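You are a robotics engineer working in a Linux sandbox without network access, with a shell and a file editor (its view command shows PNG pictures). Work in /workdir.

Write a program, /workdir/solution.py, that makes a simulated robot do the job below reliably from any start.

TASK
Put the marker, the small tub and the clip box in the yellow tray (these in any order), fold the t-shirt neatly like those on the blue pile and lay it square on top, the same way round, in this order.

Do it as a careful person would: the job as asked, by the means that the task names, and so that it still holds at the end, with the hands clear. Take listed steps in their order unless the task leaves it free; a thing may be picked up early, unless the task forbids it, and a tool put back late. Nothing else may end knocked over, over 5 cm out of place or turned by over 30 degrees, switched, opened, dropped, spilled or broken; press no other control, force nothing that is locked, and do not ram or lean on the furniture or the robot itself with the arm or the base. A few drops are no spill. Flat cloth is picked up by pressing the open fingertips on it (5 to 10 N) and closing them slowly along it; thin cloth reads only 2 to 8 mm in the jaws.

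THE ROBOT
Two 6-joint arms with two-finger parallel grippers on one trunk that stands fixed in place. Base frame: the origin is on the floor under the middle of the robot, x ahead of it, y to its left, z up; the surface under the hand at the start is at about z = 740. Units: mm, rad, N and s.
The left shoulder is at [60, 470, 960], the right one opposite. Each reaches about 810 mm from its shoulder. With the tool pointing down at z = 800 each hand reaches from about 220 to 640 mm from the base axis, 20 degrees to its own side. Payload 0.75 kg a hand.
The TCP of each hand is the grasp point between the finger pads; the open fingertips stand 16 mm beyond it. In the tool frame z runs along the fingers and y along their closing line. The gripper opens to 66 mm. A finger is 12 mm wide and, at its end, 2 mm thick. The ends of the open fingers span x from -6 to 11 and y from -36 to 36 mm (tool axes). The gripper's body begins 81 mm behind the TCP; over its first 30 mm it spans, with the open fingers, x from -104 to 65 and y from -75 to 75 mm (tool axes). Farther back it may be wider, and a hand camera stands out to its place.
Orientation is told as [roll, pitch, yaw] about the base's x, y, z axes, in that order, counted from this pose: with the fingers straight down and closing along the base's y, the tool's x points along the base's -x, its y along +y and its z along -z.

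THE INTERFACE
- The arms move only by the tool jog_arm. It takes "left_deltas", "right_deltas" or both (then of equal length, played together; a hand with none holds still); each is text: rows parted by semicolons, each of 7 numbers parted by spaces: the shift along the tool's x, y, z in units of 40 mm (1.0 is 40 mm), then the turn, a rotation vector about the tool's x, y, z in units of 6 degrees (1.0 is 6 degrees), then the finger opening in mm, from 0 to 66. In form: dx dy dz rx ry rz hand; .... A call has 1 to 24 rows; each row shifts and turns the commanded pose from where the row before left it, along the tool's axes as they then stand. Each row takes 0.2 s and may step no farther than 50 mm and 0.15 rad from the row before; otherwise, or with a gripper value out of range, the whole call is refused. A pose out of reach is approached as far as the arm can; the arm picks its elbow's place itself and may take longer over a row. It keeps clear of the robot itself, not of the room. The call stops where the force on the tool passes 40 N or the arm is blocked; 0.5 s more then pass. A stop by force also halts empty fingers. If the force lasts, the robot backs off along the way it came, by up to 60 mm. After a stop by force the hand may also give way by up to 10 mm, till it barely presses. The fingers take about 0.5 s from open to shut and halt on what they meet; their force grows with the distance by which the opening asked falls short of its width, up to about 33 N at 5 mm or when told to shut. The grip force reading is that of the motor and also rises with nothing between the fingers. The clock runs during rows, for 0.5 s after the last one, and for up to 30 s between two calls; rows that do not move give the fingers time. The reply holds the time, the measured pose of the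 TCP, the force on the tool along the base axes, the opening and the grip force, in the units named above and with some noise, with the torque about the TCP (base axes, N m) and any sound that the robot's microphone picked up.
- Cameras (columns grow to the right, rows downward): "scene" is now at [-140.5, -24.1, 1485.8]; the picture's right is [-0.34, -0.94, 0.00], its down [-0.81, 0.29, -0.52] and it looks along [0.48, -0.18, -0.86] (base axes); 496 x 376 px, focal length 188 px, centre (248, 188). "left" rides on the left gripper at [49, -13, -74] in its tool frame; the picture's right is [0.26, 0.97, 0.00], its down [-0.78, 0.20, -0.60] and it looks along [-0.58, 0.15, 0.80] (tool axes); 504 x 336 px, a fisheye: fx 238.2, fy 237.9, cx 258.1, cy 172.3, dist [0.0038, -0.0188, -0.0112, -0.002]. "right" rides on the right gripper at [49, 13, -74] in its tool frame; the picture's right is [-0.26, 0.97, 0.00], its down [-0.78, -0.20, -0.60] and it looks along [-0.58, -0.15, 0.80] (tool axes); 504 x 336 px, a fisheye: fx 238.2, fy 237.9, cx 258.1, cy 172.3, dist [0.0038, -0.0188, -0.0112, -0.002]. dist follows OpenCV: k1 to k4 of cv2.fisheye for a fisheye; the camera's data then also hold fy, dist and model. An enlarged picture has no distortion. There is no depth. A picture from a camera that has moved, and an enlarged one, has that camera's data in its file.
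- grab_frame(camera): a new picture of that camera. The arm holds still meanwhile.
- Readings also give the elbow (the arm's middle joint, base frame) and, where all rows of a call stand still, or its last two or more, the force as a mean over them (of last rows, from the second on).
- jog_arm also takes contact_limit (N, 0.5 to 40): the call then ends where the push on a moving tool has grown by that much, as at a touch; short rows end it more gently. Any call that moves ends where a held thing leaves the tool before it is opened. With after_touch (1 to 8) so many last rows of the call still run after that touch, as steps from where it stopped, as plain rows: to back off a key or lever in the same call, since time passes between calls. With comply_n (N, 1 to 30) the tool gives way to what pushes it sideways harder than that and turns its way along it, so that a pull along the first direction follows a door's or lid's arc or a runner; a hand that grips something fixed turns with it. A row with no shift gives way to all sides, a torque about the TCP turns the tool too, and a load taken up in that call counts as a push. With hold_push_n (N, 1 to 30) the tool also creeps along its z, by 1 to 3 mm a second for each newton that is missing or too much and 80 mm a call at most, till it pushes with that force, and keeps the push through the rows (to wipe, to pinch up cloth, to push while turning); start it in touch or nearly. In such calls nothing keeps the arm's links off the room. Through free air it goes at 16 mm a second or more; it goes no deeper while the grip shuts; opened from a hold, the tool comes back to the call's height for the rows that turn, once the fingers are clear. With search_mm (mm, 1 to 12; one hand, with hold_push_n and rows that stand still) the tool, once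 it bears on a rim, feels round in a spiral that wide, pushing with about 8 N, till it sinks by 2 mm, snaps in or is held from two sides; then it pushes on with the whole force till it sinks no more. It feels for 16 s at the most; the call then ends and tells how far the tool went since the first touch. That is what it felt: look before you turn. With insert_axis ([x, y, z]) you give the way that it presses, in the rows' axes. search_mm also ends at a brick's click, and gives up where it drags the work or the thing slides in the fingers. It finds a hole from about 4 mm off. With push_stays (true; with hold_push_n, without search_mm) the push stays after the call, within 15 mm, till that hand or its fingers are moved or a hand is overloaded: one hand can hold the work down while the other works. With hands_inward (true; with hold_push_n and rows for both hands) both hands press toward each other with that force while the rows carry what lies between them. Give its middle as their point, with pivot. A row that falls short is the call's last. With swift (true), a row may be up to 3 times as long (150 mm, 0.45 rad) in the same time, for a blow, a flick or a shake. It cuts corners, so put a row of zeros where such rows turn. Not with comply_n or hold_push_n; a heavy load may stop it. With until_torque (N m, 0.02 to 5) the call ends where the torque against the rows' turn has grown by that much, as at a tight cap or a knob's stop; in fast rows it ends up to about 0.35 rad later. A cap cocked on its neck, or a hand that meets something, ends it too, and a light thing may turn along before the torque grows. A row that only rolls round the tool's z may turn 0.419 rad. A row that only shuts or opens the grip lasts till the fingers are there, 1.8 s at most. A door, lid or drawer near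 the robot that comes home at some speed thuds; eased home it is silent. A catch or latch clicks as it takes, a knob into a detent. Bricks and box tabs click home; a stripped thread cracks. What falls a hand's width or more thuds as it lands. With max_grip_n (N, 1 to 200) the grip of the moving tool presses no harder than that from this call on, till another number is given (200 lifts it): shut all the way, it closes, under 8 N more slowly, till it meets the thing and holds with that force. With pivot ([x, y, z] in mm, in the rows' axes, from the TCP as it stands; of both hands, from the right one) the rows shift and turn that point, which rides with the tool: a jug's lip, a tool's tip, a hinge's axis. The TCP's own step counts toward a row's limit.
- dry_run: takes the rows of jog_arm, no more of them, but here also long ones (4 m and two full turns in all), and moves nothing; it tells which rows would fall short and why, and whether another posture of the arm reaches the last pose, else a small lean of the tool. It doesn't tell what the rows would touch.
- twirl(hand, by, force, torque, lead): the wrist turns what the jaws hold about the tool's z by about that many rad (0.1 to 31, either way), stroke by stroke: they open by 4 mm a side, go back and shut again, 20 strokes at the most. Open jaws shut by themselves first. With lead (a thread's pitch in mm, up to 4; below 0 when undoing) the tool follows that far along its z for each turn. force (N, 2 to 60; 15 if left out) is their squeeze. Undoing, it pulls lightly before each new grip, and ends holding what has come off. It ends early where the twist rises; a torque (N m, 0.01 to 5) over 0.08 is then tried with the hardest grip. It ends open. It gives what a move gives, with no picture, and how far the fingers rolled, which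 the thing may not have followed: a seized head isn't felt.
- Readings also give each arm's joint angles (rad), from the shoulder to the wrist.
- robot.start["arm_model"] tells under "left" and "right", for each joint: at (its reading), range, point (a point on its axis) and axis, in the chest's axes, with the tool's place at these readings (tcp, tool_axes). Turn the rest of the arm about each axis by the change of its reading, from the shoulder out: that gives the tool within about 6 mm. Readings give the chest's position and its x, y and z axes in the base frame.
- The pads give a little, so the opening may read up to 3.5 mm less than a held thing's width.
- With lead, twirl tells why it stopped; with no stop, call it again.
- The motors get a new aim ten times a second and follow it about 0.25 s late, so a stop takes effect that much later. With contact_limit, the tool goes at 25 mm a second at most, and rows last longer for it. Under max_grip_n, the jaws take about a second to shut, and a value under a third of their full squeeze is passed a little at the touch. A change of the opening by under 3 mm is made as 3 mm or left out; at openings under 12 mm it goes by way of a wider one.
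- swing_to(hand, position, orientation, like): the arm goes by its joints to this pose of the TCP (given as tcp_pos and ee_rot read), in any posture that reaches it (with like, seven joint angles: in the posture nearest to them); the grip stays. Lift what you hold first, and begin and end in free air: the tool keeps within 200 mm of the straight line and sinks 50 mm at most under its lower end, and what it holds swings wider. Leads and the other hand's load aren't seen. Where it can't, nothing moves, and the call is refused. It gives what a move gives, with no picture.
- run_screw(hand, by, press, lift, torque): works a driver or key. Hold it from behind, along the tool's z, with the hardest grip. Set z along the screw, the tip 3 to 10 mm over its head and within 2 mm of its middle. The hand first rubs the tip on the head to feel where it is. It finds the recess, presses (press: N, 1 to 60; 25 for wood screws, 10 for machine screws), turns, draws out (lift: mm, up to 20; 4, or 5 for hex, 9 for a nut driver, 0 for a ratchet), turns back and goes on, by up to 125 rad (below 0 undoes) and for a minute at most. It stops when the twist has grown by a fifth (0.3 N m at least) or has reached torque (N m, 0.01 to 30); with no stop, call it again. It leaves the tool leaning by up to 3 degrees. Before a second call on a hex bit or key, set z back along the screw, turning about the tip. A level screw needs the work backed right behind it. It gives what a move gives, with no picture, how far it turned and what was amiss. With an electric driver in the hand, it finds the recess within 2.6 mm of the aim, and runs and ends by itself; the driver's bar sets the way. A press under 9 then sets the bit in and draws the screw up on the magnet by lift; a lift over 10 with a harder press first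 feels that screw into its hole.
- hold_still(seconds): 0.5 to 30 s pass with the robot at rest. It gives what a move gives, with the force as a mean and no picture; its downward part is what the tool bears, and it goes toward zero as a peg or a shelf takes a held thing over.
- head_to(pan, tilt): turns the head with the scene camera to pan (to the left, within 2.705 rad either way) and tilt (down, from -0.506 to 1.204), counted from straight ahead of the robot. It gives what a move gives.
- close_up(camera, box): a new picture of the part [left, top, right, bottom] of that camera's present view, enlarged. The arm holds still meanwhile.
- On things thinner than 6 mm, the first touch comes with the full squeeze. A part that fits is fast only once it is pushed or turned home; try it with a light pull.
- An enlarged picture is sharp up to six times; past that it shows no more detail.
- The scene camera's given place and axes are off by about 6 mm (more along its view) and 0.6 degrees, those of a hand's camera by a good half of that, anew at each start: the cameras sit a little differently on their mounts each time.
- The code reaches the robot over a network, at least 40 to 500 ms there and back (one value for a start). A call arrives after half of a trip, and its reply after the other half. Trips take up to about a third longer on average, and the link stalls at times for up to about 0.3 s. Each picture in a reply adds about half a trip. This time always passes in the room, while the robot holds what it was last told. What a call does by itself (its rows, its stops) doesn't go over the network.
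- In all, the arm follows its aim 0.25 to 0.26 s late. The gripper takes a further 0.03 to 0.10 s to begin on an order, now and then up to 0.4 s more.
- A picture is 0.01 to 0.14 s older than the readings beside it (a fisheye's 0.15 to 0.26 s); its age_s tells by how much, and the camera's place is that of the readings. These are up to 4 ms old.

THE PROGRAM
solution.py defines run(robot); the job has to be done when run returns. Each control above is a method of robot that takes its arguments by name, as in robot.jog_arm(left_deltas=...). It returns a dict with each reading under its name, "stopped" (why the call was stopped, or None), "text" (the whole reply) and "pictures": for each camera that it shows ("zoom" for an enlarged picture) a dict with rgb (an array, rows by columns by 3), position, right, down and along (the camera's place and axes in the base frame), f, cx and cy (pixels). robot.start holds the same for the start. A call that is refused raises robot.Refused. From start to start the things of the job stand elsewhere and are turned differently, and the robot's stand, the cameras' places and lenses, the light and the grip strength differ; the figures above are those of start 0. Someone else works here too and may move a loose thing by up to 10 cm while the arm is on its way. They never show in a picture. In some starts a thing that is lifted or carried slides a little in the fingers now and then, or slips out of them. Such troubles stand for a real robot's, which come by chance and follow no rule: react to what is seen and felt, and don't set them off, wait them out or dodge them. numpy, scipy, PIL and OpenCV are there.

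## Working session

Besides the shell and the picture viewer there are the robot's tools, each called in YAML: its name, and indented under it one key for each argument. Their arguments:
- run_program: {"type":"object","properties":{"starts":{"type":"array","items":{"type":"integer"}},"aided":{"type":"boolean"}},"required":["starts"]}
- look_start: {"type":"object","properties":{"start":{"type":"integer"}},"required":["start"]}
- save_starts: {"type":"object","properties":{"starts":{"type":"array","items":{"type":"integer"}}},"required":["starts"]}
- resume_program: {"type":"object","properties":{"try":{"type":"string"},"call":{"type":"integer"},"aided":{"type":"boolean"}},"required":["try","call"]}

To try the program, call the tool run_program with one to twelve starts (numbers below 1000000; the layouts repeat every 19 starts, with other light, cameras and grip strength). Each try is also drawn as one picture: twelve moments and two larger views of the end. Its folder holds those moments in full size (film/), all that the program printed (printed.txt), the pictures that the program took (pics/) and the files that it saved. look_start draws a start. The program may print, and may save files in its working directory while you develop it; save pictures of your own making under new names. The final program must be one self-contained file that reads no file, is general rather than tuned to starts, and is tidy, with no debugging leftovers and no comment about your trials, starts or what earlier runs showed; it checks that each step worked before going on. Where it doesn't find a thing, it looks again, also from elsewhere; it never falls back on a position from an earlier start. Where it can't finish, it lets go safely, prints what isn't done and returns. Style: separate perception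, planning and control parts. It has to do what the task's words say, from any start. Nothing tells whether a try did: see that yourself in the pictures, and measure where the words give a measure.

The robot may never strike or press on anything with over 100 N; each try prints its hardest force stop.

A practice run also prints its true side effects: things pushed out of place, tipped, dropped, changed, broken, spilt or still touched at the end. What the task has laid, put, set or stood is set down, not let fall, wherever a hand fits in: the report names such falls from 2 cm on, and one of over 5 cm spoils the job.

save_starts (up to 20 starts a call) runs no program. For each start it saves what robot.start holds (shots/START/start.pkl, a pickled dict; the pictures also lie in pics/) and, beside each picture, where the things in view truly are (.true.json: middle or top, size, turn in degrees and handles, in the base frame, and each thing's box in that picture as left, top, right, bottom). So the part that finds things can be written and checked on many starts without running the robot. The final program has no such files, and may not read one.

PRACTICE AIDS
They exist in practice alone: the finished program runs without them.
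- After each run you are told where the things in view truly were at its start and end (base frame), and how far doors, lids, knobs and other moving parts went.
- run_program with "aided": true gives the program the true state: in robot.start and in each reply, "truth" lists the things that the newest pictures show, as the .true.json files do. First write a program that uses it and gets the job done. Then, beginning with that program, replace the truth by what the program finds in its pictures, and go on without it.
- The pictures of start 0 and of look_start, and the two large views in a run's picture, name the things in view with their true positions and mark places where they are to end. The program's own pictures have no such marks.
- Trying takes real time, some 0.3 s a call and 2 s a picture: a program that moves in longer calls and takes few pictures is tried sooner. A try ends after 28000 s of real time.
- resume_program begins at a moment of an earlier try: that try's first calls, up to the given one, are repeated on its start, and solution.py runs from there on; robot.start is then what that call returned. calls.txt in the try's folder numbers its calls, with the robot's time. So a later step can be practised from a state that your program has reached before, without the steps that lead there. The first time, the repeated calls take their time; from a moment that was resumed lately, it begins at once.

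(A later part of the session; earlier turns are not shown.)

```bash
cd /workdir; cat > solution.py <<'EOF'
import numpy as np, time, pickle
from scipy.spatial.transform import Rotation as Rot
R0=np.diag([-1.,1.,-1.])
def rot(e): return Rot.from_euler('xyz',e).as_matrix()@R0
def show(tag,r):
    print(tag,'t',r['t'],'stopped',r['stopped'],list(r['pictures'].keys()) if 'pictures' in r else None)
    for h in ('left','right'):
        print('   ',h,r.get(h+'_tcp_pos'),r.get(h+'_ee_rot'),r.get(h+'_force'),r.get(h+'_joint angles'))
def run(robot):
    print([a for a in dir(robot) if not a.startswith('__')])
    import inspect
    for a in dir(robot):
        if not a.startswith('_') and callable(getattr(robot,a)):
            try: print(a,inspect.signature(getattr(robot,a)),getattr(robot,a).__doc__)
            except Exception as e: print(a,e)
    print(robot.start.get('truth'))
    t0=time.time()
    r=robot.jog_arm(right_deltas='0 0 0 0 0 0 66')
    show('zero',r); print(r['text']); print(time.time()-t0)
    r=robot.jog_arm(right_deltas='0 0 0 0 0 0 66')
    show('zero',r); print(time.time()-t0)
    r=robot.jog_arm(right_deltas='0 -1 0 0 0 0 66;0 -1 0 0 0 0 66')
    show('y-80',r); print(time.time()-t0)
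    r=robot.jog_arm(right_deltas='0 0 0 0 0 0 66')
    show('zero',r); print(time.time()-t0)
    r=robot.jog_arm(right_deltas='0 1 0 0 0 0 66;0 1 0 0 0 0 66')
    show('y+80',r); print(time.time()-t0)
    r=robot.swing_to(hand='right',position=[150,-750,1100],orientation=[0,0,-1.2])
    show('swing',r); print(r['text']);print(time.time()-t0)
    r=robot.swing_to(hand='left',position=[150,750,1100],orientation=[0,0,1.2])
    show('swing',r); print(time.time()-t0)
    r=robot.head_to(pan=-0.4,tilt=0.85)
    show('head',r); print(r['text']);print(time.time()-t0)
    r=robot.grab_frame(camera='scene')
    print(r['text']);print(time.time()-t0)
    c=r['pictures']['scene']
    def px(p):
        d=np.array(p)-c['position']; z=d@c['along']
        return c['cx']+c['f']*(d@c['right'])/z, c['cy']+c['f']*(d@c['down'])/z
    for p,w in (([560,-720,760],55),([540,-200,750],75),([560,-50,750],42),([500,170,750],50)):
        u,v=px(p)
        r=robot.close_up(camera='scene',box=[int(u-w),int(v-w*.75),int(u+w),int(v+w*.75)])
        print(r['text'],{k:(v if k!='rgb' else v.shape) for k,v in r['pictures']['zoom'].items()});print(time.time()-t0)
    print(r.get('truth'))
    r=robot.swing_to(hand='right',position=[450,-720,1050],orientation=[0,0.3,0])
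    show('swing',r)
    r=robot.grab_frame(camera='right')
    r=robot.close_up(camera='right',box=[150,50,400,250])
    print(r['text'],{k:(v if k!='rgb' else v.shape) for k,v in r['pictures']['zoom'].items()});print(time.time()-t0)
    print(r.get('truth'))
    r=robot.dry_run(right_deltas='-10 0 5 0 0 0 66')
    print(r)
EOF
```

```text
(no output)
```

run_program:
  starts: [0]
  aided: true

```text
start 0: the program ran to its end; ended at 18 s after 17 calls; force stops 0; side effects: none; picture: runs/003_start0/film.png
truly, at the start (base frame, mm): marker middle [644.0, 165.0, 750.0], turned -50.0 degrees; yellow tray top [347.0, 167.0, 744.0], turned -89.0 degrees; small tub middle [491.0, 227.0, 763.0], turned -79.0 degrees; clip box middle [515.0, 84.0, 754.0], turned -105.0 degrees; work t-shirt middle [543.0, -171.0, 757.0], its own corners (two of the hem, then the upper outer ends) [[769.0, -450.0, 742.0], [291.0, -436.0, 742.0], [457.0, 14.0, 743.0], [637.0, -1.0, 741.0]], the middle of its top edge [566.0, -48.0, 776.0], 49% lying open; yellow tray middle [347.0, 167.0, 755.0], turned -89.0 degrees
truly, at the end (base frame, mm): marker middle [644.0, 165.0, 750.0], turned -50.0 degrees; yellow tray top [347.0, 167.0, 744.0], turned -89.0 degrees; small tub middle [491.0, 227.0, 763.0], turned -79.0 degrees; clip box middle [515.0, 84.0, 754.0], turned -105.0 degrees; work t-shirt middle [543.0, -171.0, 757.0], its own corners (two of the hem, then the upper outer ends) [[769.0, -450.0, 742.0], [291.0, -436.0, 742.0], [457.0, 14.0, 743.0], [637.0, -1.0, 741.0]], the middle of its top edge [566.0, -48.0, 776.0], 49% lying open; folded blue t-shirt middle [508.0, -749.0, 769.0], turned -95.0 degrees; folded blue t-shirt middle [525.0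, -752.0, 749.0], turned -97.0 degrees
: [210.0, 140.0], 'yaw': -89.0}, {'name': 'small tub', 'centre': [491.0, 227.0, 763.0], 'size': [52.0, 52.0, 47.0], 'yaw': -79.0, 'tilt': 0, 'foot_top_z': [740.0, 787.0]}, {'name': 'clip box', 'centre': [515.0, 84.0, 754.0], 'size': [70.0, 45.0, 28.0], 'yaw': -105.0, 'tilt': 0, 'foot_top_z': [740.0, 768.0]}, {'name': 'work t-shirt', 'centre': [543.0, -171.0, 757.0], 'corners': [[378.0, -31.0, 749.0], [291.0, -436.0, 742.0], [769.0, -450.0, 742.0], [664.0, 1.0, 742.0]], 'top_z': 820.0, 'own_corners': [[769.0, -450.0, 742.0], [291.0, -436.0, 742.0], [457.0, 14.0, 743.0], [637.0, -1.0, 741.0]], 'lies_open': 0.49, 'neck': [566.0, -48.0, 776.0]}, {'name': 'folded blue t-shirt', 'centre': [508.0, -749.0, 769.0], 'size': [286.0, 372.0, 20.0], 'yaw': -95.0, 'tilt': 0, 'foot_top_z': [760.0, 779.0]}, {'name': 'folded blue t-shirt', 'centre': [525.0, -752.0, 749.0], 'size': [286.0, 372.0, 20.0], 'yaw': -97.0, 'tilt': 0, 'foot_top_z': [736.0, 762.0]}]
{'stopped': None, 'text': 'right hand would fall short: row 1 (row 1: joint 5 at its end (1 is at the shoulder); short by 373.0 mm and 0.0 rad; no clear posture reaches the last pose from here)', 'right hand would fall short': 'row 1 (row 1: joint 5 at its end (1 is at the shoulder); short by 373.0 mm and 0.0 rad; no clear posture reaches the last pose from here)', 'truth': [{'name': 'marker', 'centre': [644.0, 165.0, 750.0], 'size': [120.0, 20.0, 20.0], 'yaw': -50.0, 'tilt': 0, 'foot_top_z': [740.0, 760.0]}, {'name': 'yellow tray', 'top': [347.0, 167.0, 744.0], 'size': [210.0, 140.0], 'yaw': -89.0}, {'name': 'small tub', 'centre': [491.0, 227.0, 763.0], 'size': [52.0, 52.0, 47.0], 'yaw': -79.0, 'tilt': 0, 'foot_top_z': [740.0, 787.0]}, {'name': 'clip box', 'centre': [515.0, 84.0, 754.0], 'size':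 [70.0, 45.0, 28.0], 'yaw': -105.0, 'tilt': 0, 'foot_top_z': [740.0, 768.0]}, {'name': 'work t-shirt', 'centre': [543.0, -171.0, 757.0], 'corners': [[378.0, -31.0, 749.0], [291.0, -436.0, 742.0], [769.0, -450.0, 742.0], [664.0, 1.0, 742.0]], 'top_z': 820.0, 'own_corners': [[769.0, -450.0, 742.0], [291.0, -436.0, 742.0], [457.0, 14.0, 743.0], [637.0, -1.0, 741.0]], 'lies_open': 0.49, 'neck': [566.0, -48.0, 776.0]}, {'name': 'folded blue t-shirt', 'centre': [508.0, -749.0, 769.0], 'size': [286.0, 372.0, 20.0], 'yaw': -95.0, 'tilt': 0, 'foot_top_z': [760.0, 779.0]}, {'name': 'folded blue t-shirt', 'centre': [525.0, -752.0, 749.0], 'size': [286.0, 372.0, 20.0], 'yaw': -97.0, 'tilt': 0, 'foot_top_z': [736.0, 762.0]}], 'pictures': {}}
```

```bash
cd /workdir/runs/003_start0; ls -R .; cut -c1-900 printed.txt; cat calls.txt
```

```text
.:
calls.txt
film
film.png
pics
printed.txt
solution.py

./film:
00_0s.png
01_0s.png
02_8s.png
03_8s.png
04_8s.png
05_8s.png
06_13s.png
07_13s.png
08_13s.png
09_13s.png
10_18s.png
11_18s.png

./pics:
000_left.json
000_left.png
000_right.json
000_right.png
000_scene.json
000_scene.png
010_scene.json
010_scene.png
011_zoom.json
011_zoom.png
012_zoom.json
012_zoom.png
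013_zoom.json
013_zoom.png
014_zoom.json
014_zoom.png
016_right.json
016_right.png
017_zoom.json
017_zoom.png
['Refused', '_answer', '_n', 'start']
Refused no signature found for builtin type <class '__main__.Refused'>
[{'name': 'marker', 'centre': [644.0, 165.0, 750.0], 'size': [120.0, 20.0, 20.0], 'yaw': -50.0, 'tilt': 0, 'foot_top_z': [740.0, 760.0]}, {'name': 'yellow tray', 'top': [347.0, 167.0, 744.0], 'size': [210.0, 140.0], 'yaw': -89.0}, {'name': 'small tub', 'centre': [491.0, 227.0, 763.0], 'size': [52.0, 52.0, 47.0], 'yaw': -79.0, 'tilt': 0, 'foot_top_z': [740.0, 787.0]}, {'name': 'clip box', 'centre': [515.0, 84.0, 754.0], 'size': [70.0, 45.0, 28.0], 'yaw': -105.0, 'tilt': 0, 'foot_top_z': [740.0, 768.0]}, {'name': 'work t-shirt', 'centre': [543.0, -171.0, 757.0], 'corners': [[378.0, -31.0, 749.0], [291.0, -436.0, 742.0], [769.0, -450.0, 742.0], [664.0, 1.0, 742.0]], 'top_z': 820.0, 'own_corners': [[769.0, -450.0, 742.0], [291.0, -436.0, 742.0], [457.0, 14.0, 743.0], [637.0, -1.0, 741.0]], 'lies_open': 0.49, 'neck': [566.0, -48.0, 776.0]}, {'name': 'yellow tray', 'centre': [347.0, 167.0, 755
zero t 0.8 stopped None []
    left [354.0, 222.8, 1072.1] [0.007, 0.009, 0.0] [-0.2, 0.0, -0.5] [0.698, 0.093, 0.0, 1.415, 0.0, 1.644, 0.698]
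    right [329.2, -130.7, 1048.9] [-0.012, 0.007, 0.0] [-1.4, -2.3, -2.2] [0.901, 0.267, 0.0, 1.255, 0.0, 1.635, 0.899]
t: 0.8
left_tcp_pos: [354.0, 222.8, 1072.1]
left_ee_rot: [0.007, 0.009, 0.0]
left_force: [-0.2, 0.0, -0.5]
left_mean force: [-0.22, 0.36, -0.29]
left_ft_torque: [0.01, -0.07, -0.01]
left_gripper_width: 65.9
left_finger_force: 0.1
left_joint angles: [0.698, 0.093, 0.0, 1.415, 0.0, 1.644, 0.698]
left_elbow: [127.1, 414.0, 1253.0]
right_tcp_pos: [329.2, -130.7, 1048.9]
right_ee_rot: [-0.012, 0.007, 0.0]
right_force: [-1.4, -2.3, -2.2]
right_mean force: [-0.92, -1.73, -1.94]
right_ft_torque: [0.11, -0.02, -0.02]
right_gripper_width: 65.9
right_finger_force: 0.1
right_joint angles: [0.901, 0.267, 0.0, 1.255, 0.0, 1.635, 0.899]
right_elbow: [144.9, -363.2, 1234.0]
right joints allow a turn about the tool's z of: [2.094, -3.84]
chest position: [-0.1, -0.1, 960.1]
chest axes: [[1.0, 0.0, 0.0], [0.0, 1.0, 0.0], [0.0, 0.0, 1.0]]
head pan, tilt: [-0.347, 1.03]
0.41661953926086426
zero t 1.8 stopped None []
    left [354.0, 222.8, 1072.1] [0.007, 0.009, 0.0] [-1.5, -0.3, -0.9] [0.698, 0.093, 0.0, 1.415, 0.0, 1.644, 0.698]
    right [329.2, -130.6, 1049.0] [-0.012, 0.007, 0.002] [-1.8, -2.0, -2.0] [0.901, 0.267, 0.0, 1.255, 0.0, 1.635, 0.899]
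0.7973613739013672
y-80 t 2.9 stopped None []
    left [354.0, 222.7, 1072.1] [0.007, 0.009, 0.0] [-0.7, 0.0, -0.7] [0.698, 0.093, 0.0, 1.415, 0.0, 1.644, 0.698]
    right [330.6, -206.9, 1044.4] [-0.021, 0.019, 0.0] [3.6, 3.3, 1.6] [0.771, 0.08, 0.0, 1.525, 0.0, 1.566, 0.77]
1.2836024761199951
zero t 3.9 stopped None []
    left [354.0, 222.7, 1072.2] [0.007, 0.009, 0.0] [-0.1, 0.3, -0.5] [0.698, 0.093, 0.0, 1.415, 0.0, 1.644, 0.698]
    right [330.0, -208.2, 1043.8] [-0.021, 0.021, 0.0] [5.1, 5.2, 1.7] [0.77, 0.077, 0.0, 1.531, 0.0, 1.564, 0.77]
1.6787385940551758
y+80 t 5.0 stopped None []
    left [354.1, 222.7, 1072.2] [0.007, 0.009, 0.0] [-0.4, -0.5, -0.3] [0.698, 0.093, 0.0, 1.415, 0.0, 1.644, 0.698]
    right [328.3, -134.5, 1049.3] [-0.007, 0.004, 0.002] [-4.1, -4.0, -3.4] [0.897, 0.25, 0.0, 1.279, 0.0, 1.623, 0.895]
2.197321653366089
swing t 8.4 stopped None []
    left [354.1, 222.7, 1072.3] [0.007, 0.009, 0.0] [0.0, -0.8, -0.6] [0.698, 0.093, 0.0, 1.415, 0.002, 1.644, 0.698]
    right [152.7, -754.3, 1092.5] [0.0, 0.021, -1.194] [2.0, -4.9, 1.7] [-1.255, -0.18, 0.0, 1.663, 0.0, 1.681, -0.061]
t: 8.4
left_tcp_pos: [354.1, 222.7, 1072.3]
left_ee_rot: [0.007, 0.009, 0.0]
left_force: [0.0, -0.8, -0.6]
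left_ft_torque: [-0.01, -0.04, -0.01]
left_gripper_width: 65.9
left_finger_force: 0.1
left_joint angles: [0.698, 0.093, 0.0, 1.415, 0.002, 1.644, 0.698]
left_elbow: [127.1, 414.0, 1253.0]
right_tcp_pos: [152.7, -754.3, 1092.5]
right_ee_rot: [0.0, 0.021, -1.194]
right_force: [2.0, -4.9, 1.7]
right_ft_torque: [-0.07, -0.05, -0.01]
right_gripper_width: 65.9
right_finger_force: 0.1
right_joint angles: [-1.255, -0.18, 0.0, 1.663, 0.0, 1.681, -0.061]
right_elbow: [61.0, -474.0, 1266.0]
chest position: [-0.1, -0.1, 960.1]
chest axes: [[1.0, 0.0, 0.0], [0.0, 1.0, 0.0], [0.0, 0.0, 1.0]]
head pan, tilt: [-0.347, 1.03]
3.60644268989563
swing t 11.5 stopped None []
    left [152.1, 754.2, 1091.5] [0.0, 0.024, 1.197] [1.6, 5.0, 1.4] [-1.257, -0.182, 0.0, 1.667, -0.002, 1.681, -0.059]
    right [152.2, -753.8, 1092.2] [0.0, 0.022, -1.196] [2.5, -2.8, 0.9] [-1.257, -0.182, 0.0, 1.665, 0.0, 1.682, -0.063]
5.234863996505737
head t 12.8 stopped None []
    left [151.8, 753.5, 1091.2] [0.0, 0.024, 1.199] [1.2, 4.8, 1.9] [-1.257, -0.183, 0.0, 1.67, -0.002, 1.681, -0.059]
    right [152.2, -753.5, 1092.2] [0.0, 0.022, -1.196] [1.9, -3.6, 0.6] [-1.257, -0.182, 0.0, 1.667, 0.0, 1.682, -0.063]
t: 12.8
left_tcp_pos: [151.8, 753.5, 1091.2]
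left_ee_rot: [0.0, 0.024, 1.199]
left_force: [1.2, 4.8, 1.9]
left_ft_torque: [0.03, 0.0, 0.03]
left_gripper_width: 65.9
left_finger_force: 0.1
left_joint angles: [-1.257, -0.183, 0.0, 1.67, -0.002, 1.681, -0.059]
left_elbow: [61.1, 474.0, 1266.0]
right_tcp_pos: [152.2, -753.5, 1092.2]
right_ee_rot: [0.0, 0.022, -1.196]
right_force: [1.9, -3.6, 0.6]
right_ft_torque: [-0.09, -0.02, -0.02]
right_gripper_width: 65.9
right_finger_force: 0.1
right_joint angles: [-1.257, -0.182, 0.0, 1.667, 0.0, 1.682, -0.063]
right_elbow: [61.0, -474.0, 1266.0]
chest position: [-0.1, -0.1, 960.1]
chest axes: [[1.0, 0.0, 0.0], [0.0, 1.0, 0.0], [0.0, 0.0, 1.0]]
head pan, tilt: [-0.4, 0.85]
5.726895570755005
taken
6.213186502456665
4.51 times; it has an f, cx and cy of its own {'position': array([-131.4,  -31.8, 1499.6]), 'right': array([-0.3884, -0.9215,  0.    ]), 'down': array([-0.6918,  0.2915, -0.6607]), 'along': array([ 0.6088, -0.2566, -0.7507]), 'f': 849.0, 'cx': -18.0, 'cy': 330.0, 'age_s': 0.111, 'rgb': (376, 496, 3)}
6.675004482269287
3.31 times; it has an f, cx and cy of its own {'position': array([-131.4,  -31.8, 1499.6]), 'right': array([-0.3884, -0.9215,  0.    ]), 'down': array([-0.6918,  0.2915, -0.6607]), 'along': array([ 0.6088, -0.2566, -0.7507]), 'f': 622.6, 'cx': 314.1, 'cy': 201.2, 'age_s': 0.109, 'rgb': (376, 496, 3)}
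7.0827553272247314
5.90 times; it has an f, cx and cy of its own {'position': array([-131.4,  -31.8, 1499.6]), 'right': array([-0.3884, -0.9215,  0.    ]), 'down': array([-0.6918,  0.2915, -0.6607]), 'along': array([ 0.6088, -0.2566, -0.7507]), 'f': 1111.8, 'cx': 531.4, 'cy': 179.1, 'age_s': 0.128, 'rgb': (376, 496, 3)}
7.461544990539551
4.96 times; it has an f, cx and cy of its own {'position': array([-131.4,  -31.8, 1499.6]), 'right': array([-0.3884, -0.9215,  0.    ]), 'down': array([-0.6918,  0.2915, -0.6607]), 'along': array([ 0.6088, -0.2566, -0.7507]), 'f': 933.9, 'cx': 699.4, 'cy': 66.5, 'age_s': 0.11, 'rgb': (376, 496, 3)}
7.852243661880493
[{'name': 'marker', 'centre': [644.0, 165.0, 750.0], 'size': [120.0, 20.0, 20.0], 'yaw': -50.0, 'tilt': 0, 'foot_top_z': [740.0, 760.0]}, {'name': 'yellow tray', 'top': [347.0, 167.0, 744.0], 'size': [210.0, 140.0], 'yaw': -89.0}, {'name': 'small tub', 'centre': [491.0, 227.0, 763.0], 'size': [52.0, 52.0, 47.0], 'yaw': -79.0, 'tilt': 0, 'foot_top_z': [740.0, 787.0]}, {'name': 'clip box', 'centre': [515.0, 84.0, 754.0], 'size': [70.0, 45.0, 28.0], 'yaw': -105.0, 'tilt': 0, 'foot_top_z': [740.0, 768.0]}, {'name': 'work t-shirt', 'centre': [543.0, -171.0, 757.0], 'corners': [[378.0, -31.0, 749.0], [291.0, -436.0, 742.0], [769.0, -450.0, 742.0], [664.0, 1.0, 742.0]], 'top_z': 820.0, 'own_corners': [[769.0, -450.0, 742.0], [291.0, -436.0, 742.0], [457.0, 14.0, 743.0], [637.0, -1.0, 741.0]], 'lies_open': 0.49, 'neck': [566.0, -48.0, 776.0]}]
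swing t 16.6 stopped None []
    left [151.4, 753.1, 1091.3] [0.0, 0.026, 1.199] [1.4, 3.6, 0.8] [-1.258, -0.183, 0.0, 1.67, -0.002, 1.681, -0.059]
    right [449.0, -719.8, 1044.6] [0.01, 0.311, 0.0] [-8.5, 5.0, -4.4] [-0.511, 0.621, 0.0, 0.73, -0.159, 2.065, -0.565]
1.61 times; it has an f, cx and cy of its own {'position': array([ 424.7, -708.2, 1129.7]), 'right': array([ 0.2471,  0.9665, -0.0686]), 'down': array([ 0.9207, -0.2122,  0.3277]), 'along': array([ 0.3022, -0.1441, -0.9423]), 'f': 383.6, 'cx': 208.6, 'cy': 304.3, 'age_s': 0.176, 'rgb': (504, 504, 3)}
10.116954565048218
[{'name': 'marker', 'centre': [644.0, 165.0, 750.0], 'size': [120.0, 20.0, 20.0], 'yaw': -50.0, 'tilt': 0, 'foot_top_z': [740.0, 760.0]}, {'name': 'yellow tray', 'top': [347.0, 167.0, 744.0], 'size': [210.0, 140.0], 'yaw': -89.0}, {'name': 'small tub', 'centre': [491.0, 227.0, 763.0], 'size': [52.0, 52.0, 47.0], 'yaw': -79.0, 'tilt': 0, 'foot_top_z': [740.0, 787.0]}, {'name': 'clip box', 'centre': [515.0, 84.0, 754.0], 'size': [70.0, 45.0, 28.0], 'yaw': -105.0, 'tilt': 0, 'foot_top_z': [740.0, 768.0]}, {'name': 'work t-shirt', 'centre': [543.0, -171.0, 757.0], 'corners': [[378.0, -31.0, 749.0], [291.0, -436.0, 742.0], [769.0, -450.0, 742.0], [664.0, 1.0, 742.0]], 'top_z': 820.0, 'own_corners': [[769.0, -450.0, 742.0], [291.0, -436.0, 742.0], [457.0, 14.0, 743.0], [637.0, -1.0, 741.0]], 'lies_open': 0.49, 'neck': [566.0, -48.0, 776.0]}, {'name': 'folded blue t-shirt', 'centre': [508.0, -7
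{'stopped': None, 'text': 'right hand would fall short: row 1 (row 1: joint 5 at its end (1 is at the shoulder); short by 373.0 mm and 0.0 rad; no clear posture reaches the last pose from here)', 'right hand would fall short': 'row 1 (row 1: joint 5 at its end (1 is at the shoulder); short by 373.0 mm and 0.0 rad; no clear posture reaches the last pose from here)', 'truth': [{'name': 'marker', 'centre': [644.0, 165.0, 750.0], 'size': [120.0, 20.0, 20.0], 'yaw': -50.0, 'tilt': 0, 'foot_top_z': [740.0, 760.0]}, {'name': 'yellow tray', 'top': [347.0, 167.0, 744.0], 'size': [210.0, 140.0], 'yaw': -89.0}, {'name': 'small tub', 'centre': [491.0, 227.0, 763.0], 'size': [52.0, 52.0, 47.0], 'yaw': -79.0, 'tilt': 0, 'foot_top_z': [740.0, 787.0]}, {'name': 'clip box', 'centre': [515.0, 84.0, 754.0], 'size': [70.0, 45.0, 28.0], 'yaw': -105.0, 'tilt': 0, 'foot_top_z': [740.0, 768.0]}, {'name': 'work 
1 0.8 s jog_arm
2 1.8 s jog_arm
3 2.9 s jog_arm
4 3.9 s jog_arm
5 5.0 s jog_arm
6 8.4 s swing_to
7 11.5 s swing_to
8 12.8 s head_to
9 13.0 s grab_frame
10 13.4 s close_up
11 13.7 s close_up
12 14.1 s close_up
13 14.4 s close_up
14 16.6 s swing_to
15 16.8 s grab_frame
16 17.1 s close_up
17 17.5 s dry_run
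```

View /workdir/runs/003_start0/film.png

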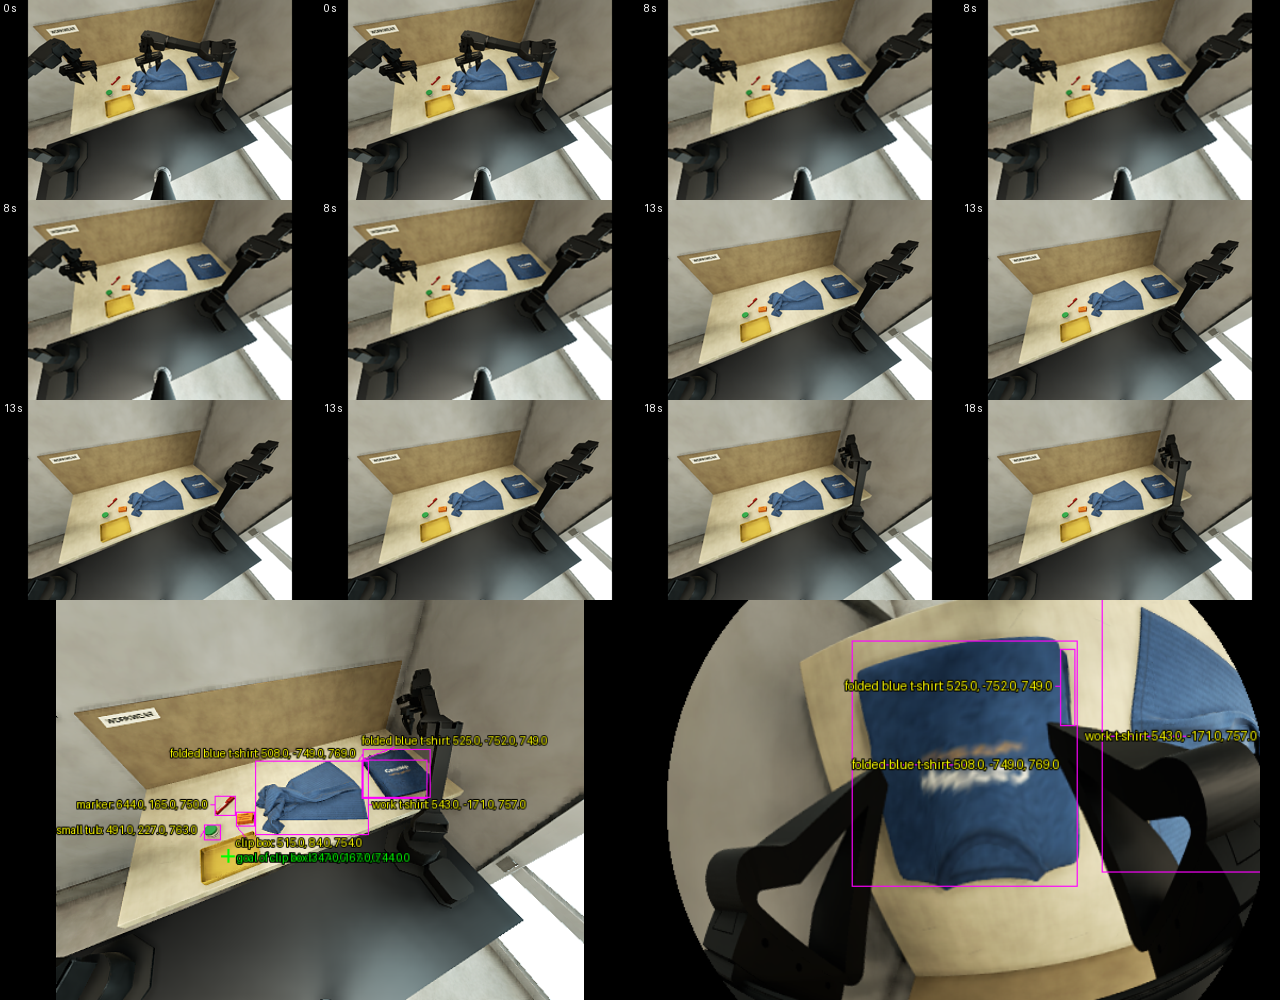

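```bash
cd /workdir; python3 -c "
import cv2,numpy as np
ims=[cv2.resize(cv2.imread(f'runs/003_start0/pics/{n}.png'),(744,564),interpolation=cv2.INTER_CUBIC) for n in ('011_zoom','012_zoom','013_zoom','014_zoom','010_scene','017_zoom')]
cv2.imwrite('tmp/a.png',np.vstack([np.hstack(ims[k:k+2]) for k in (0,2,4)]))
"
```

```text
(no output)
```

View /workdir/tmp/a.png

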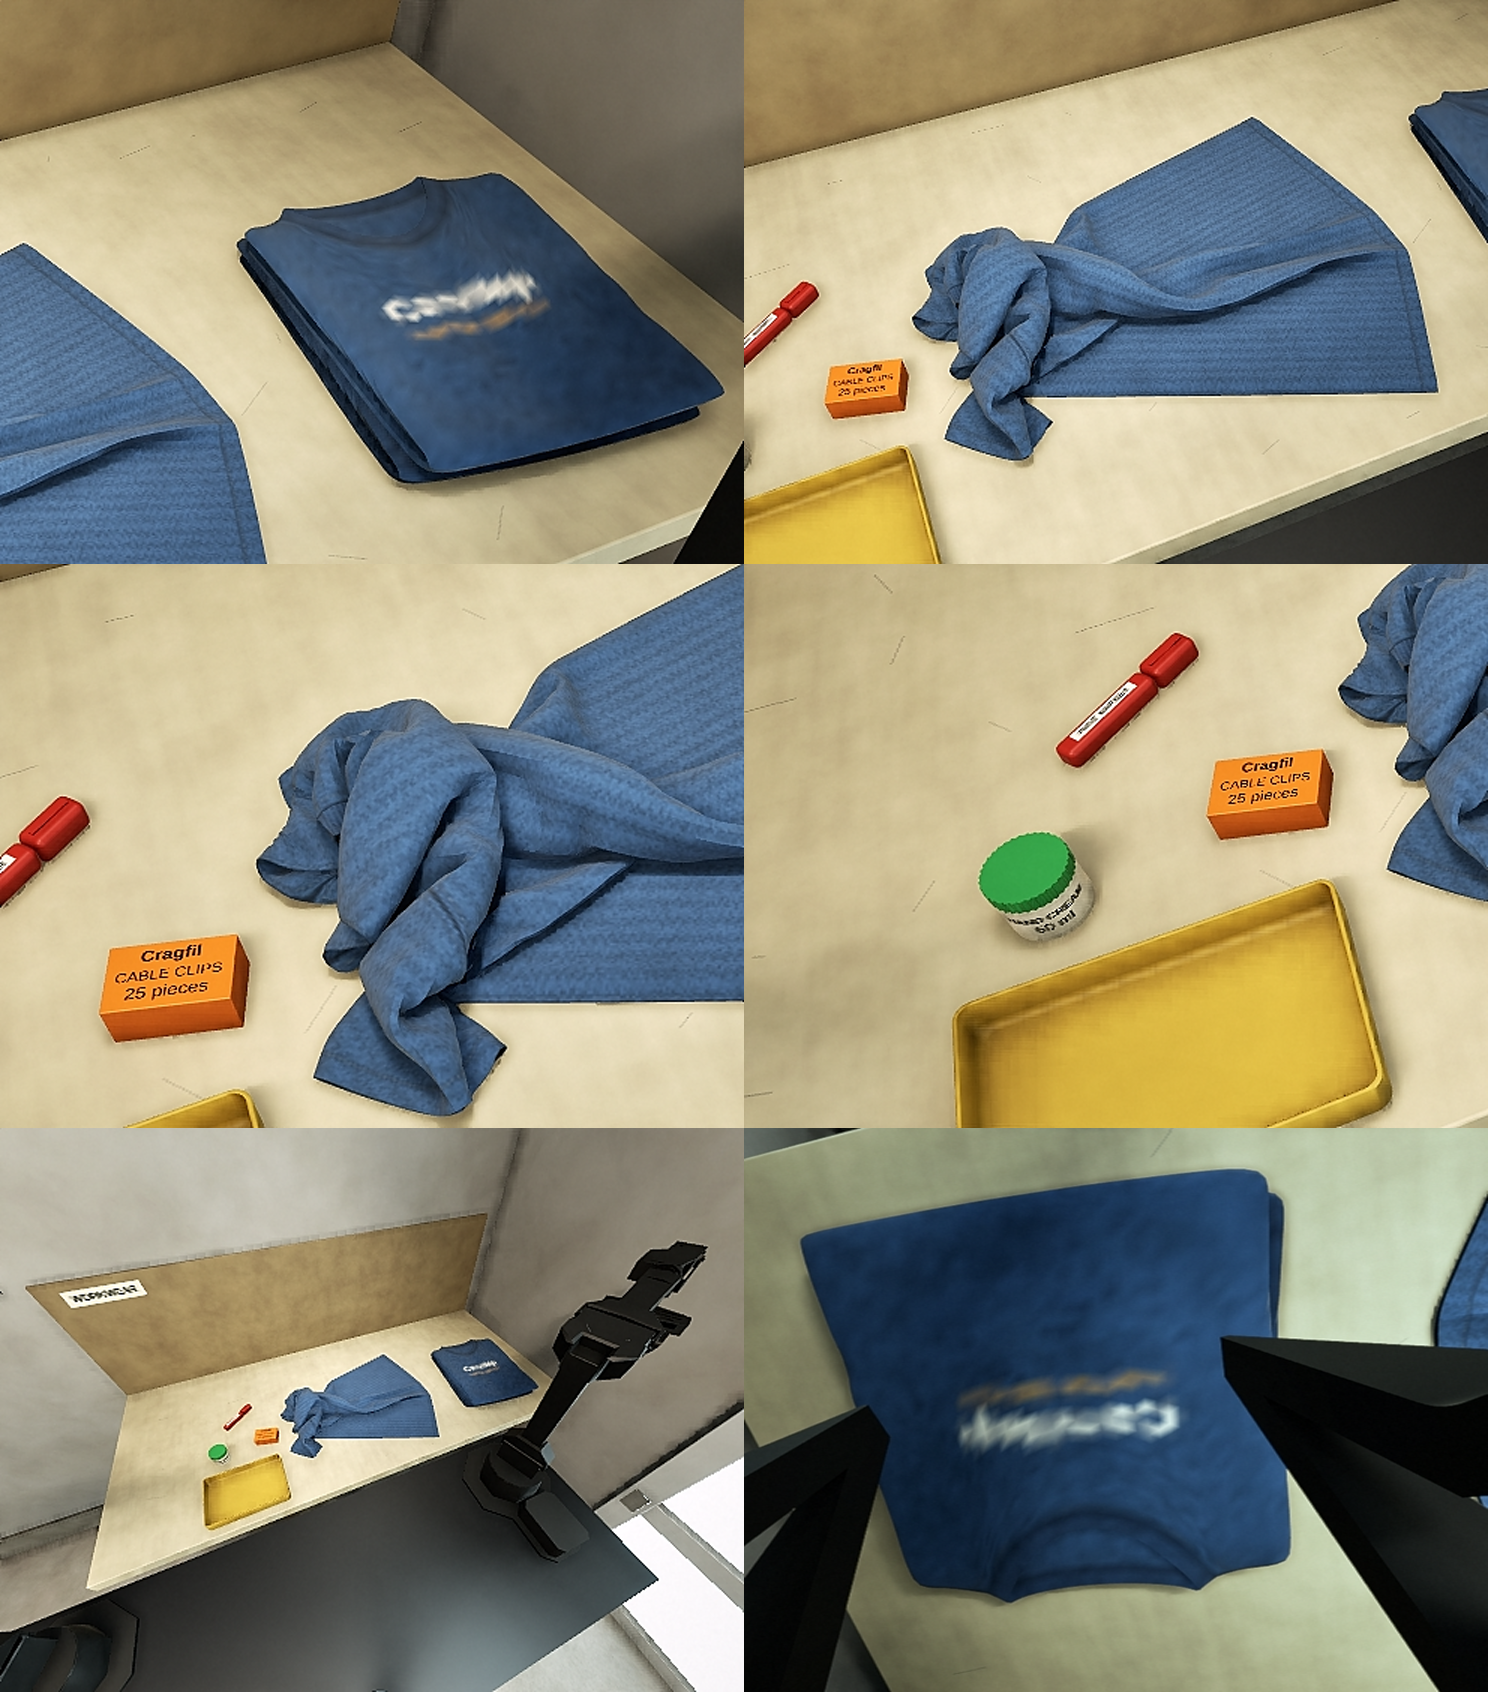

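View /workdir/tmp/a.png

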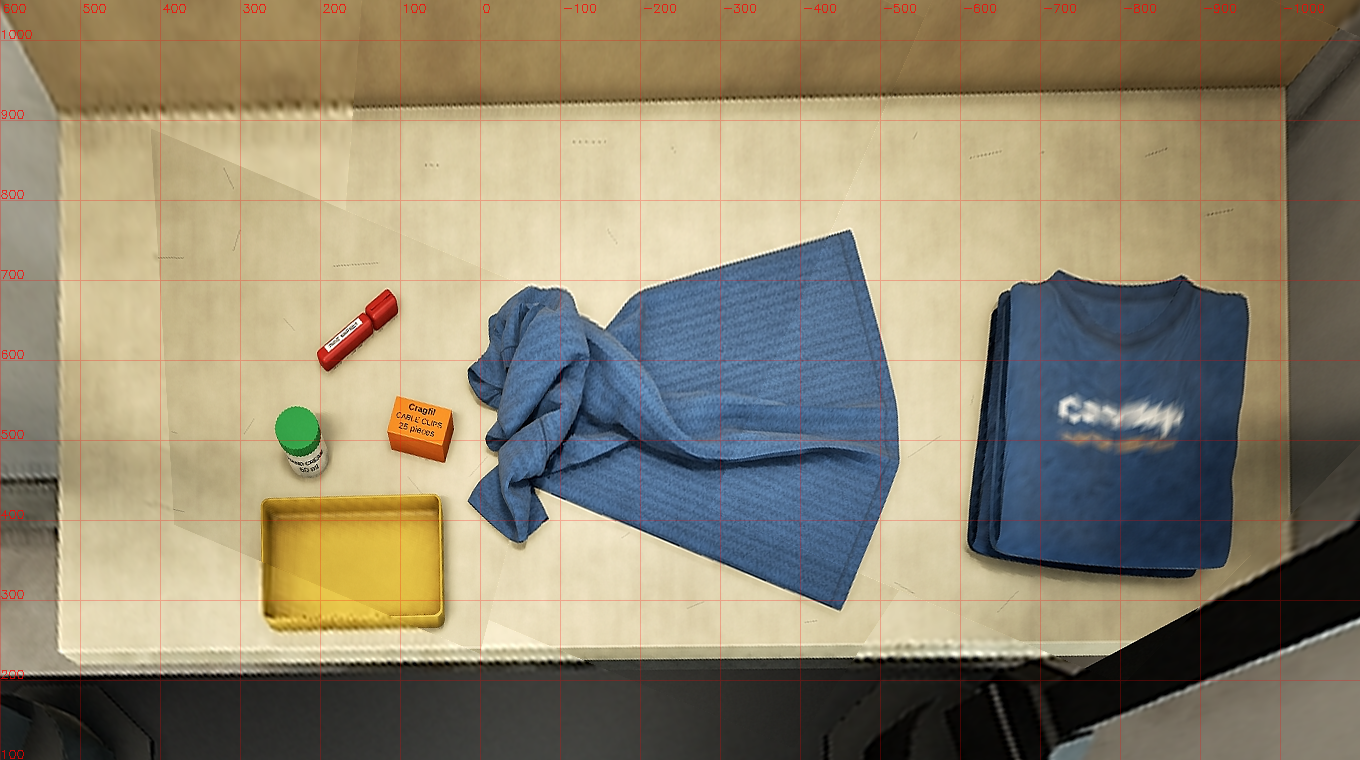

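View /workdir/tmp/b.png

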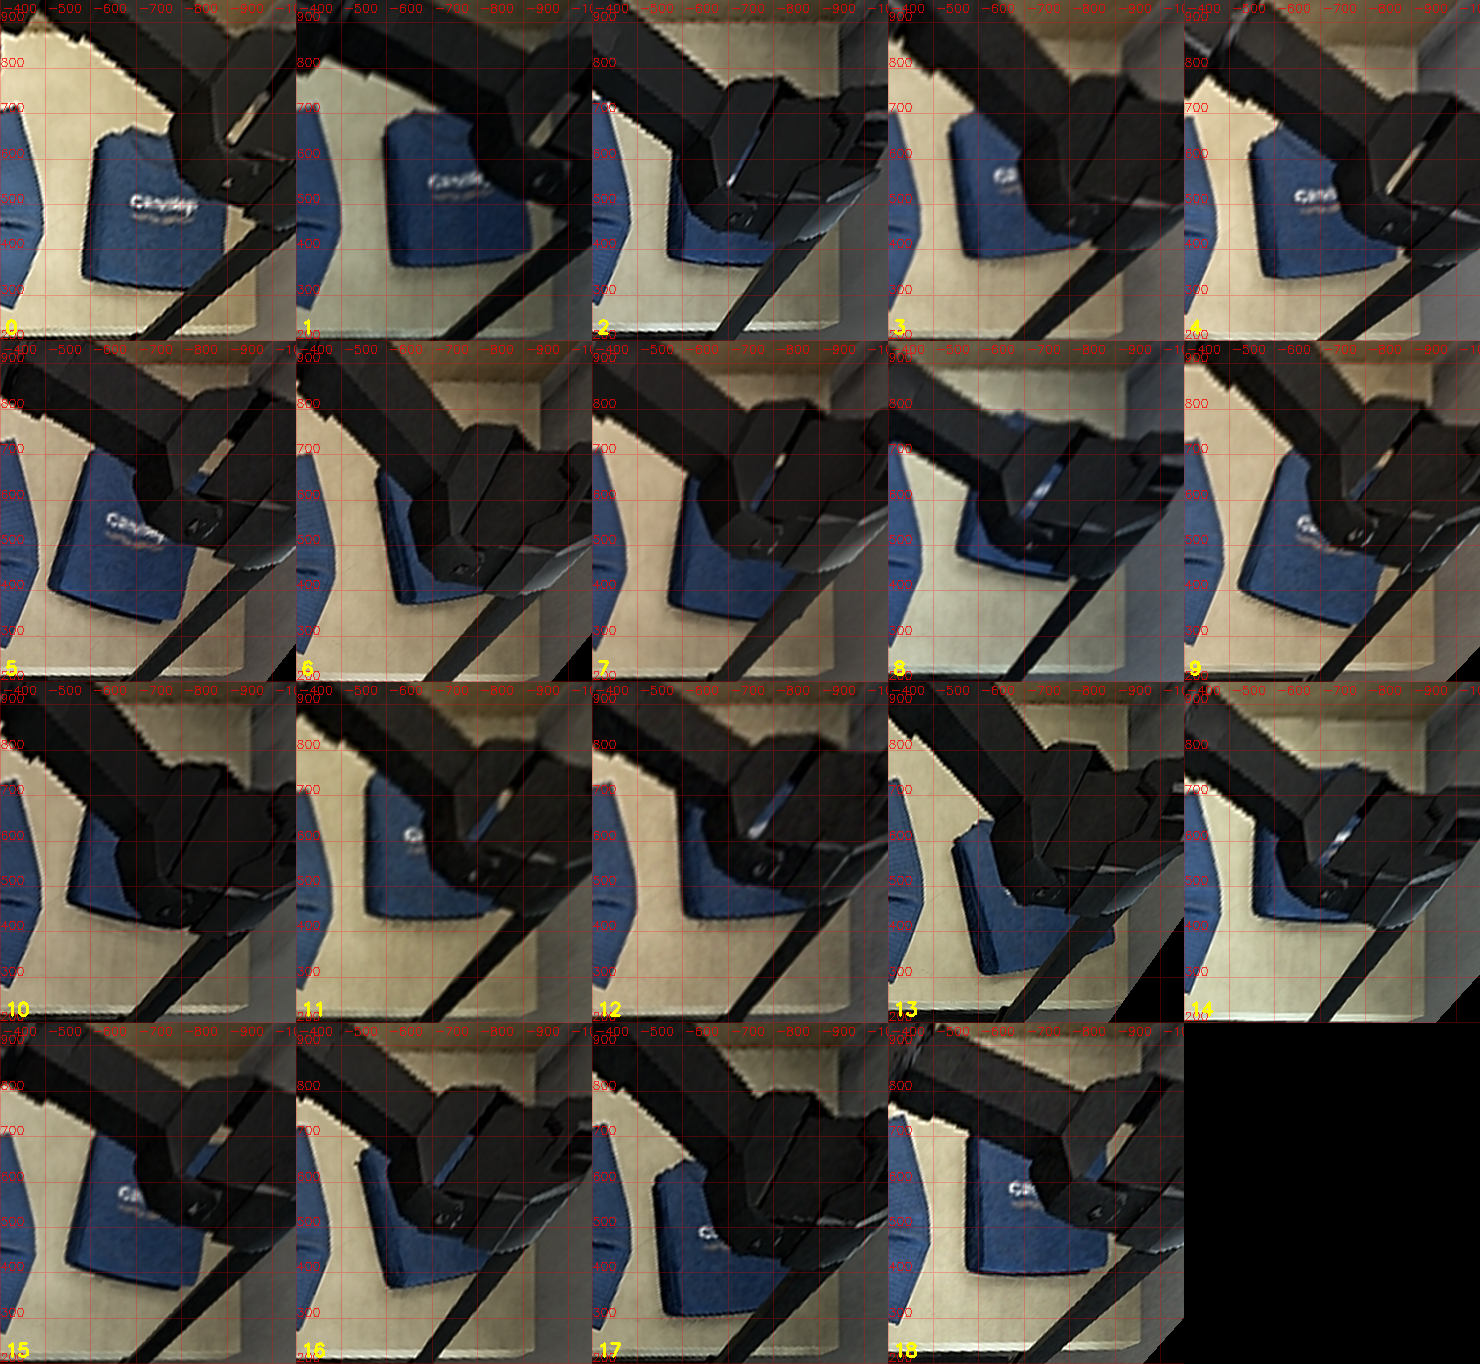

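```bash
cd /workdir; mkdir -p src; cat > src/lib0.py <<'EOF'
import time
import numpy as np
import cv2
from scipy.spatial.transform import Rotation as Rot

HANDS=('left','right')
R0=np.diag([-1.,1.,-1.])
SH={'left':np.array([60.,470,960]),'right':np.array([60.,-470,960])}
def rot(e): return Rot.from_euler('xyz',e).as_matrix()@R0
def eul(R): return Rot.from_matrix(R@R0).as_euler('xyz')
def Rz(a): return Rot.from_euler('z',a).as_matrix()
def tool(yaw=0.,tilt=0.,az=None):
    """yaw deg; tilt deg: fingers lean toward azimuth az (default yaw)."""
    az=yaw if az is None else az
    a=np.radians(az)
    return Rot.from_rotvec(np.radians(tilt)*np.array([np.sin(a),-np.cos(a),0])).as_matrix()@Rz(np.radians(yaw))@R0
def V(*a): return np.array(a,float)
class Bot:
    def __init__(s,robot):
        s.r=robot; s.last=robot.start; s.t0=time.time()
        s.cmd={h:[s.pos(h),s.R(h)] for h in HANDS}
        s.g={h:(66. if s.last[h+'_gripper_width']>60 else 0. if s.last[h+'_finger_force']>5 else s.last[h+'_gripper_width']) for h in HANDS}
    def pos(s,h): return np.array(s.last[h+'_tcp_pos'],float)
    def R(s,h): return rot(s.last[h+'_ee_rot'])
    def log(s,tag,hands=HANDS):
        r=s.last
        print(f"[{tag}] t={r['t']} real={time.time()-s.t0:.0f} stop={r['stopped']}",[ (k,v) for k,v in r.items() if not (k.startswith(('left_','right_','chest','head','left joints','right joints')) or k in('t','text','stopped','pictures','truth'))])
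        for h in hands:
            print('    ',h,r[h+'_tcp_pos'],'cmd',np.round(s.cmd[h][0]-s.pos(h),1),'drot',np.round(np.degrees(Rot.from_matrix(s.cmd[h][1]@s.R(h).T).as_rotvec()),1),'F',r[h+'_force'],'w',r[h+'_gripper_width'],r[h+'_finger_force'])
    def swing(s,h,p,R,like=None):
        kw={} if like is None else {'like':like}
        s.last=s.r.swing_to(hand=h,position=[float(x) for x in p],orientation=[float(x) for x in eul(R)],**kw)
        s.cmd[h]=[np.array(p,float),R]
    def play(s,tracks,**kw):
        n=len(next(iter(tracks.values())))
        for a in range(0,n,24):
            args={}
            for h,tr in tracks.items():
                p,R=s.cmd[h]; rows=[]
                for q,Q,g in tr[a:a+24]:
                    d=R.T@(q-p)/40; w=Rot.from_matrix(R.T@Q).as_rotvec()/np.radians(6)
                    rows.append(' '.join('%.5f'%x for x in (*d,*w))+' %.1f'%g); p,R=q,Q
                args[h+'_deltas']=';'.join(rows); s.cmd[h]=[p,R]; s.g[h]=g
            s.last=s.r.jog_arm(**args,**kw)
            if s.last['stopped']:
                for h in tracks: s.cmd[h][0]=s.pos(h)
                return False
        return True
    def tracks(s,ways,step=40,turn=0.13):
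        """ways: hand -> list of (pos|None,R|None[,grip])"""
        cur={h:(s.cmd[h][0],s.cmd[h][1],s.g[h]) for h in ways}; out={h:[] for h in ways}
        for k in range(len(next(iter(ways.values())))):
            nx={};n=1
            for h,w in ways.items():
                e=list(w[k])+[None]*2; p,R,g=cur[h]
                nx[h]=(p if e[0] is None else np.array(e[0],float),R if e[1] is None else e[1],g if e[2] is None else e[2])
                n=max(n,np.linalg.norm(nx[h][0]-p)/step,Rot.from_matrix(R.T@nx[h][1]).magnitude()/turn)
            n=int(np.ceil(n-1e-6))
            for h in ways:
                p,R,g=cur[h]; q,Q,G=nx[h]; w=Rot.from_matrix(R.T@Q).as_rotvec()
                for i in range(1,n+1): out[h].append((p+(q-p)*i/n,R@Rot.from_rotvec(w*i/n).as_matrix(),g+(G-g)*i/n))
            cur=nx
        return out
    def go(s,step=40,turn=0.13,kw={},**ways):
        return s.play(s.tracks(ways,step,turn),**kw)
    def grip(s,hands,to,n=1,**kw):
        s.play({h:[(s.cmd[h][0],s.cmd[h][1],s.g[h]+(to-s.g[h])*(i+1)/n) for i in range(n)] for h in hands},**kw)
    def head(s,pan,tilt): s.last=s.r.head_to(pan=pan,tilt=tilt); s.cam=None
    def frame(s,cam='scene'):
        r=s.r.grab_frame(camera=cam)
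        if cam=='scene': s.cam=r['pictures'][cam]
        s.truth=r.get('truth'); return r['pictures'][cam]
    def zoom(s,p,rad):
        if getattr(s,'cam',None) is None: s.frame()
        c=s.cam; d=np.array(p)-c['position']; z=d@c['along']
        u,v=c['cx']+c['f']*(d@c['right'])/z, c['cy']+c['f']*(d@c['down'])/z; w=c['f']*rad/z
        r=s.r.close_up(camera='scene',box=[int(max(0,u-w)),int(max(0,v-w*.76)),int(min(496,u+w)),int(min(376,v+w*.76))])
        s.truth=r.get('truth'); return r['pictures']['zoom']
    def shirt(s):
        for t in s.truth or []:
            if t['name']=='work t-shirt':
                print('   SHIRT',{k:v for k,v in t.items() if k not in('name','box')}); return t
EOF
cat > mk.sh <<'EOF'
#!/bin/bash
cd /workdir; cat "$@" > solution.py; python3 -c "import ast;ast.parse(open('solution.py').read())"
EOF
chmod +x mk.sh
cat > src/e1.py <<'EOF'
def run(robot):
    b=Bot(robot)
    b.swing('left',V(200,700,1050),tool(40))
    b.head(-0.25,0.85)
    R=tool(0)
    b.go(right=[(V(325,-400,900),R),(V(325,-400,790),R,50)]); b.log('above',['right'])
    b.frame('right')
    b.go(right=[(V(325,-400,735),R)],step=5,kw=dict(contact_limit=4)); b.log('touch',['right']); print(b.last['text'])
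    b.frame('right')
    b.grip(['right'],50,5,hold_push_n=7); b.log('push',['right'])
    b.grip(['right'],0,12,hold_push_n=7); b.log('close',['right']); print(b.last['text'])
    b.frame('right'); b.zoom((400,-400,760),250)
    b.go(right=[(V(325,-400,850),R)],step=20); b.log('lift',['right'])
    b.frame('right'); b.zoom((450,-300,760),400); b.shirt()
    b.go(right=[(V(400,-300,1100),R)],step=30); b.log('lift',['right'])
    b.frame('right'); b.zoom((450,-200,900),450); b.shirt()
    b.go(right=[(V(450,-250,1300),tool(20,70)),(V(450,-200,1480),tool(30,100))],step=30); b.log('lift',['right'])
    b.head(-0.35,0.5)
    b.frame(); b.zoom((450,-200,1130),450); b.shirt()
    b.last=robot.hold_still(seconds=3); b.log('hold')
    b.zoom((450,-200,1130),450); b.shirt()
EOF
./mk.sh src/lib0.py src/e1.py
```

```text
(no output)
```

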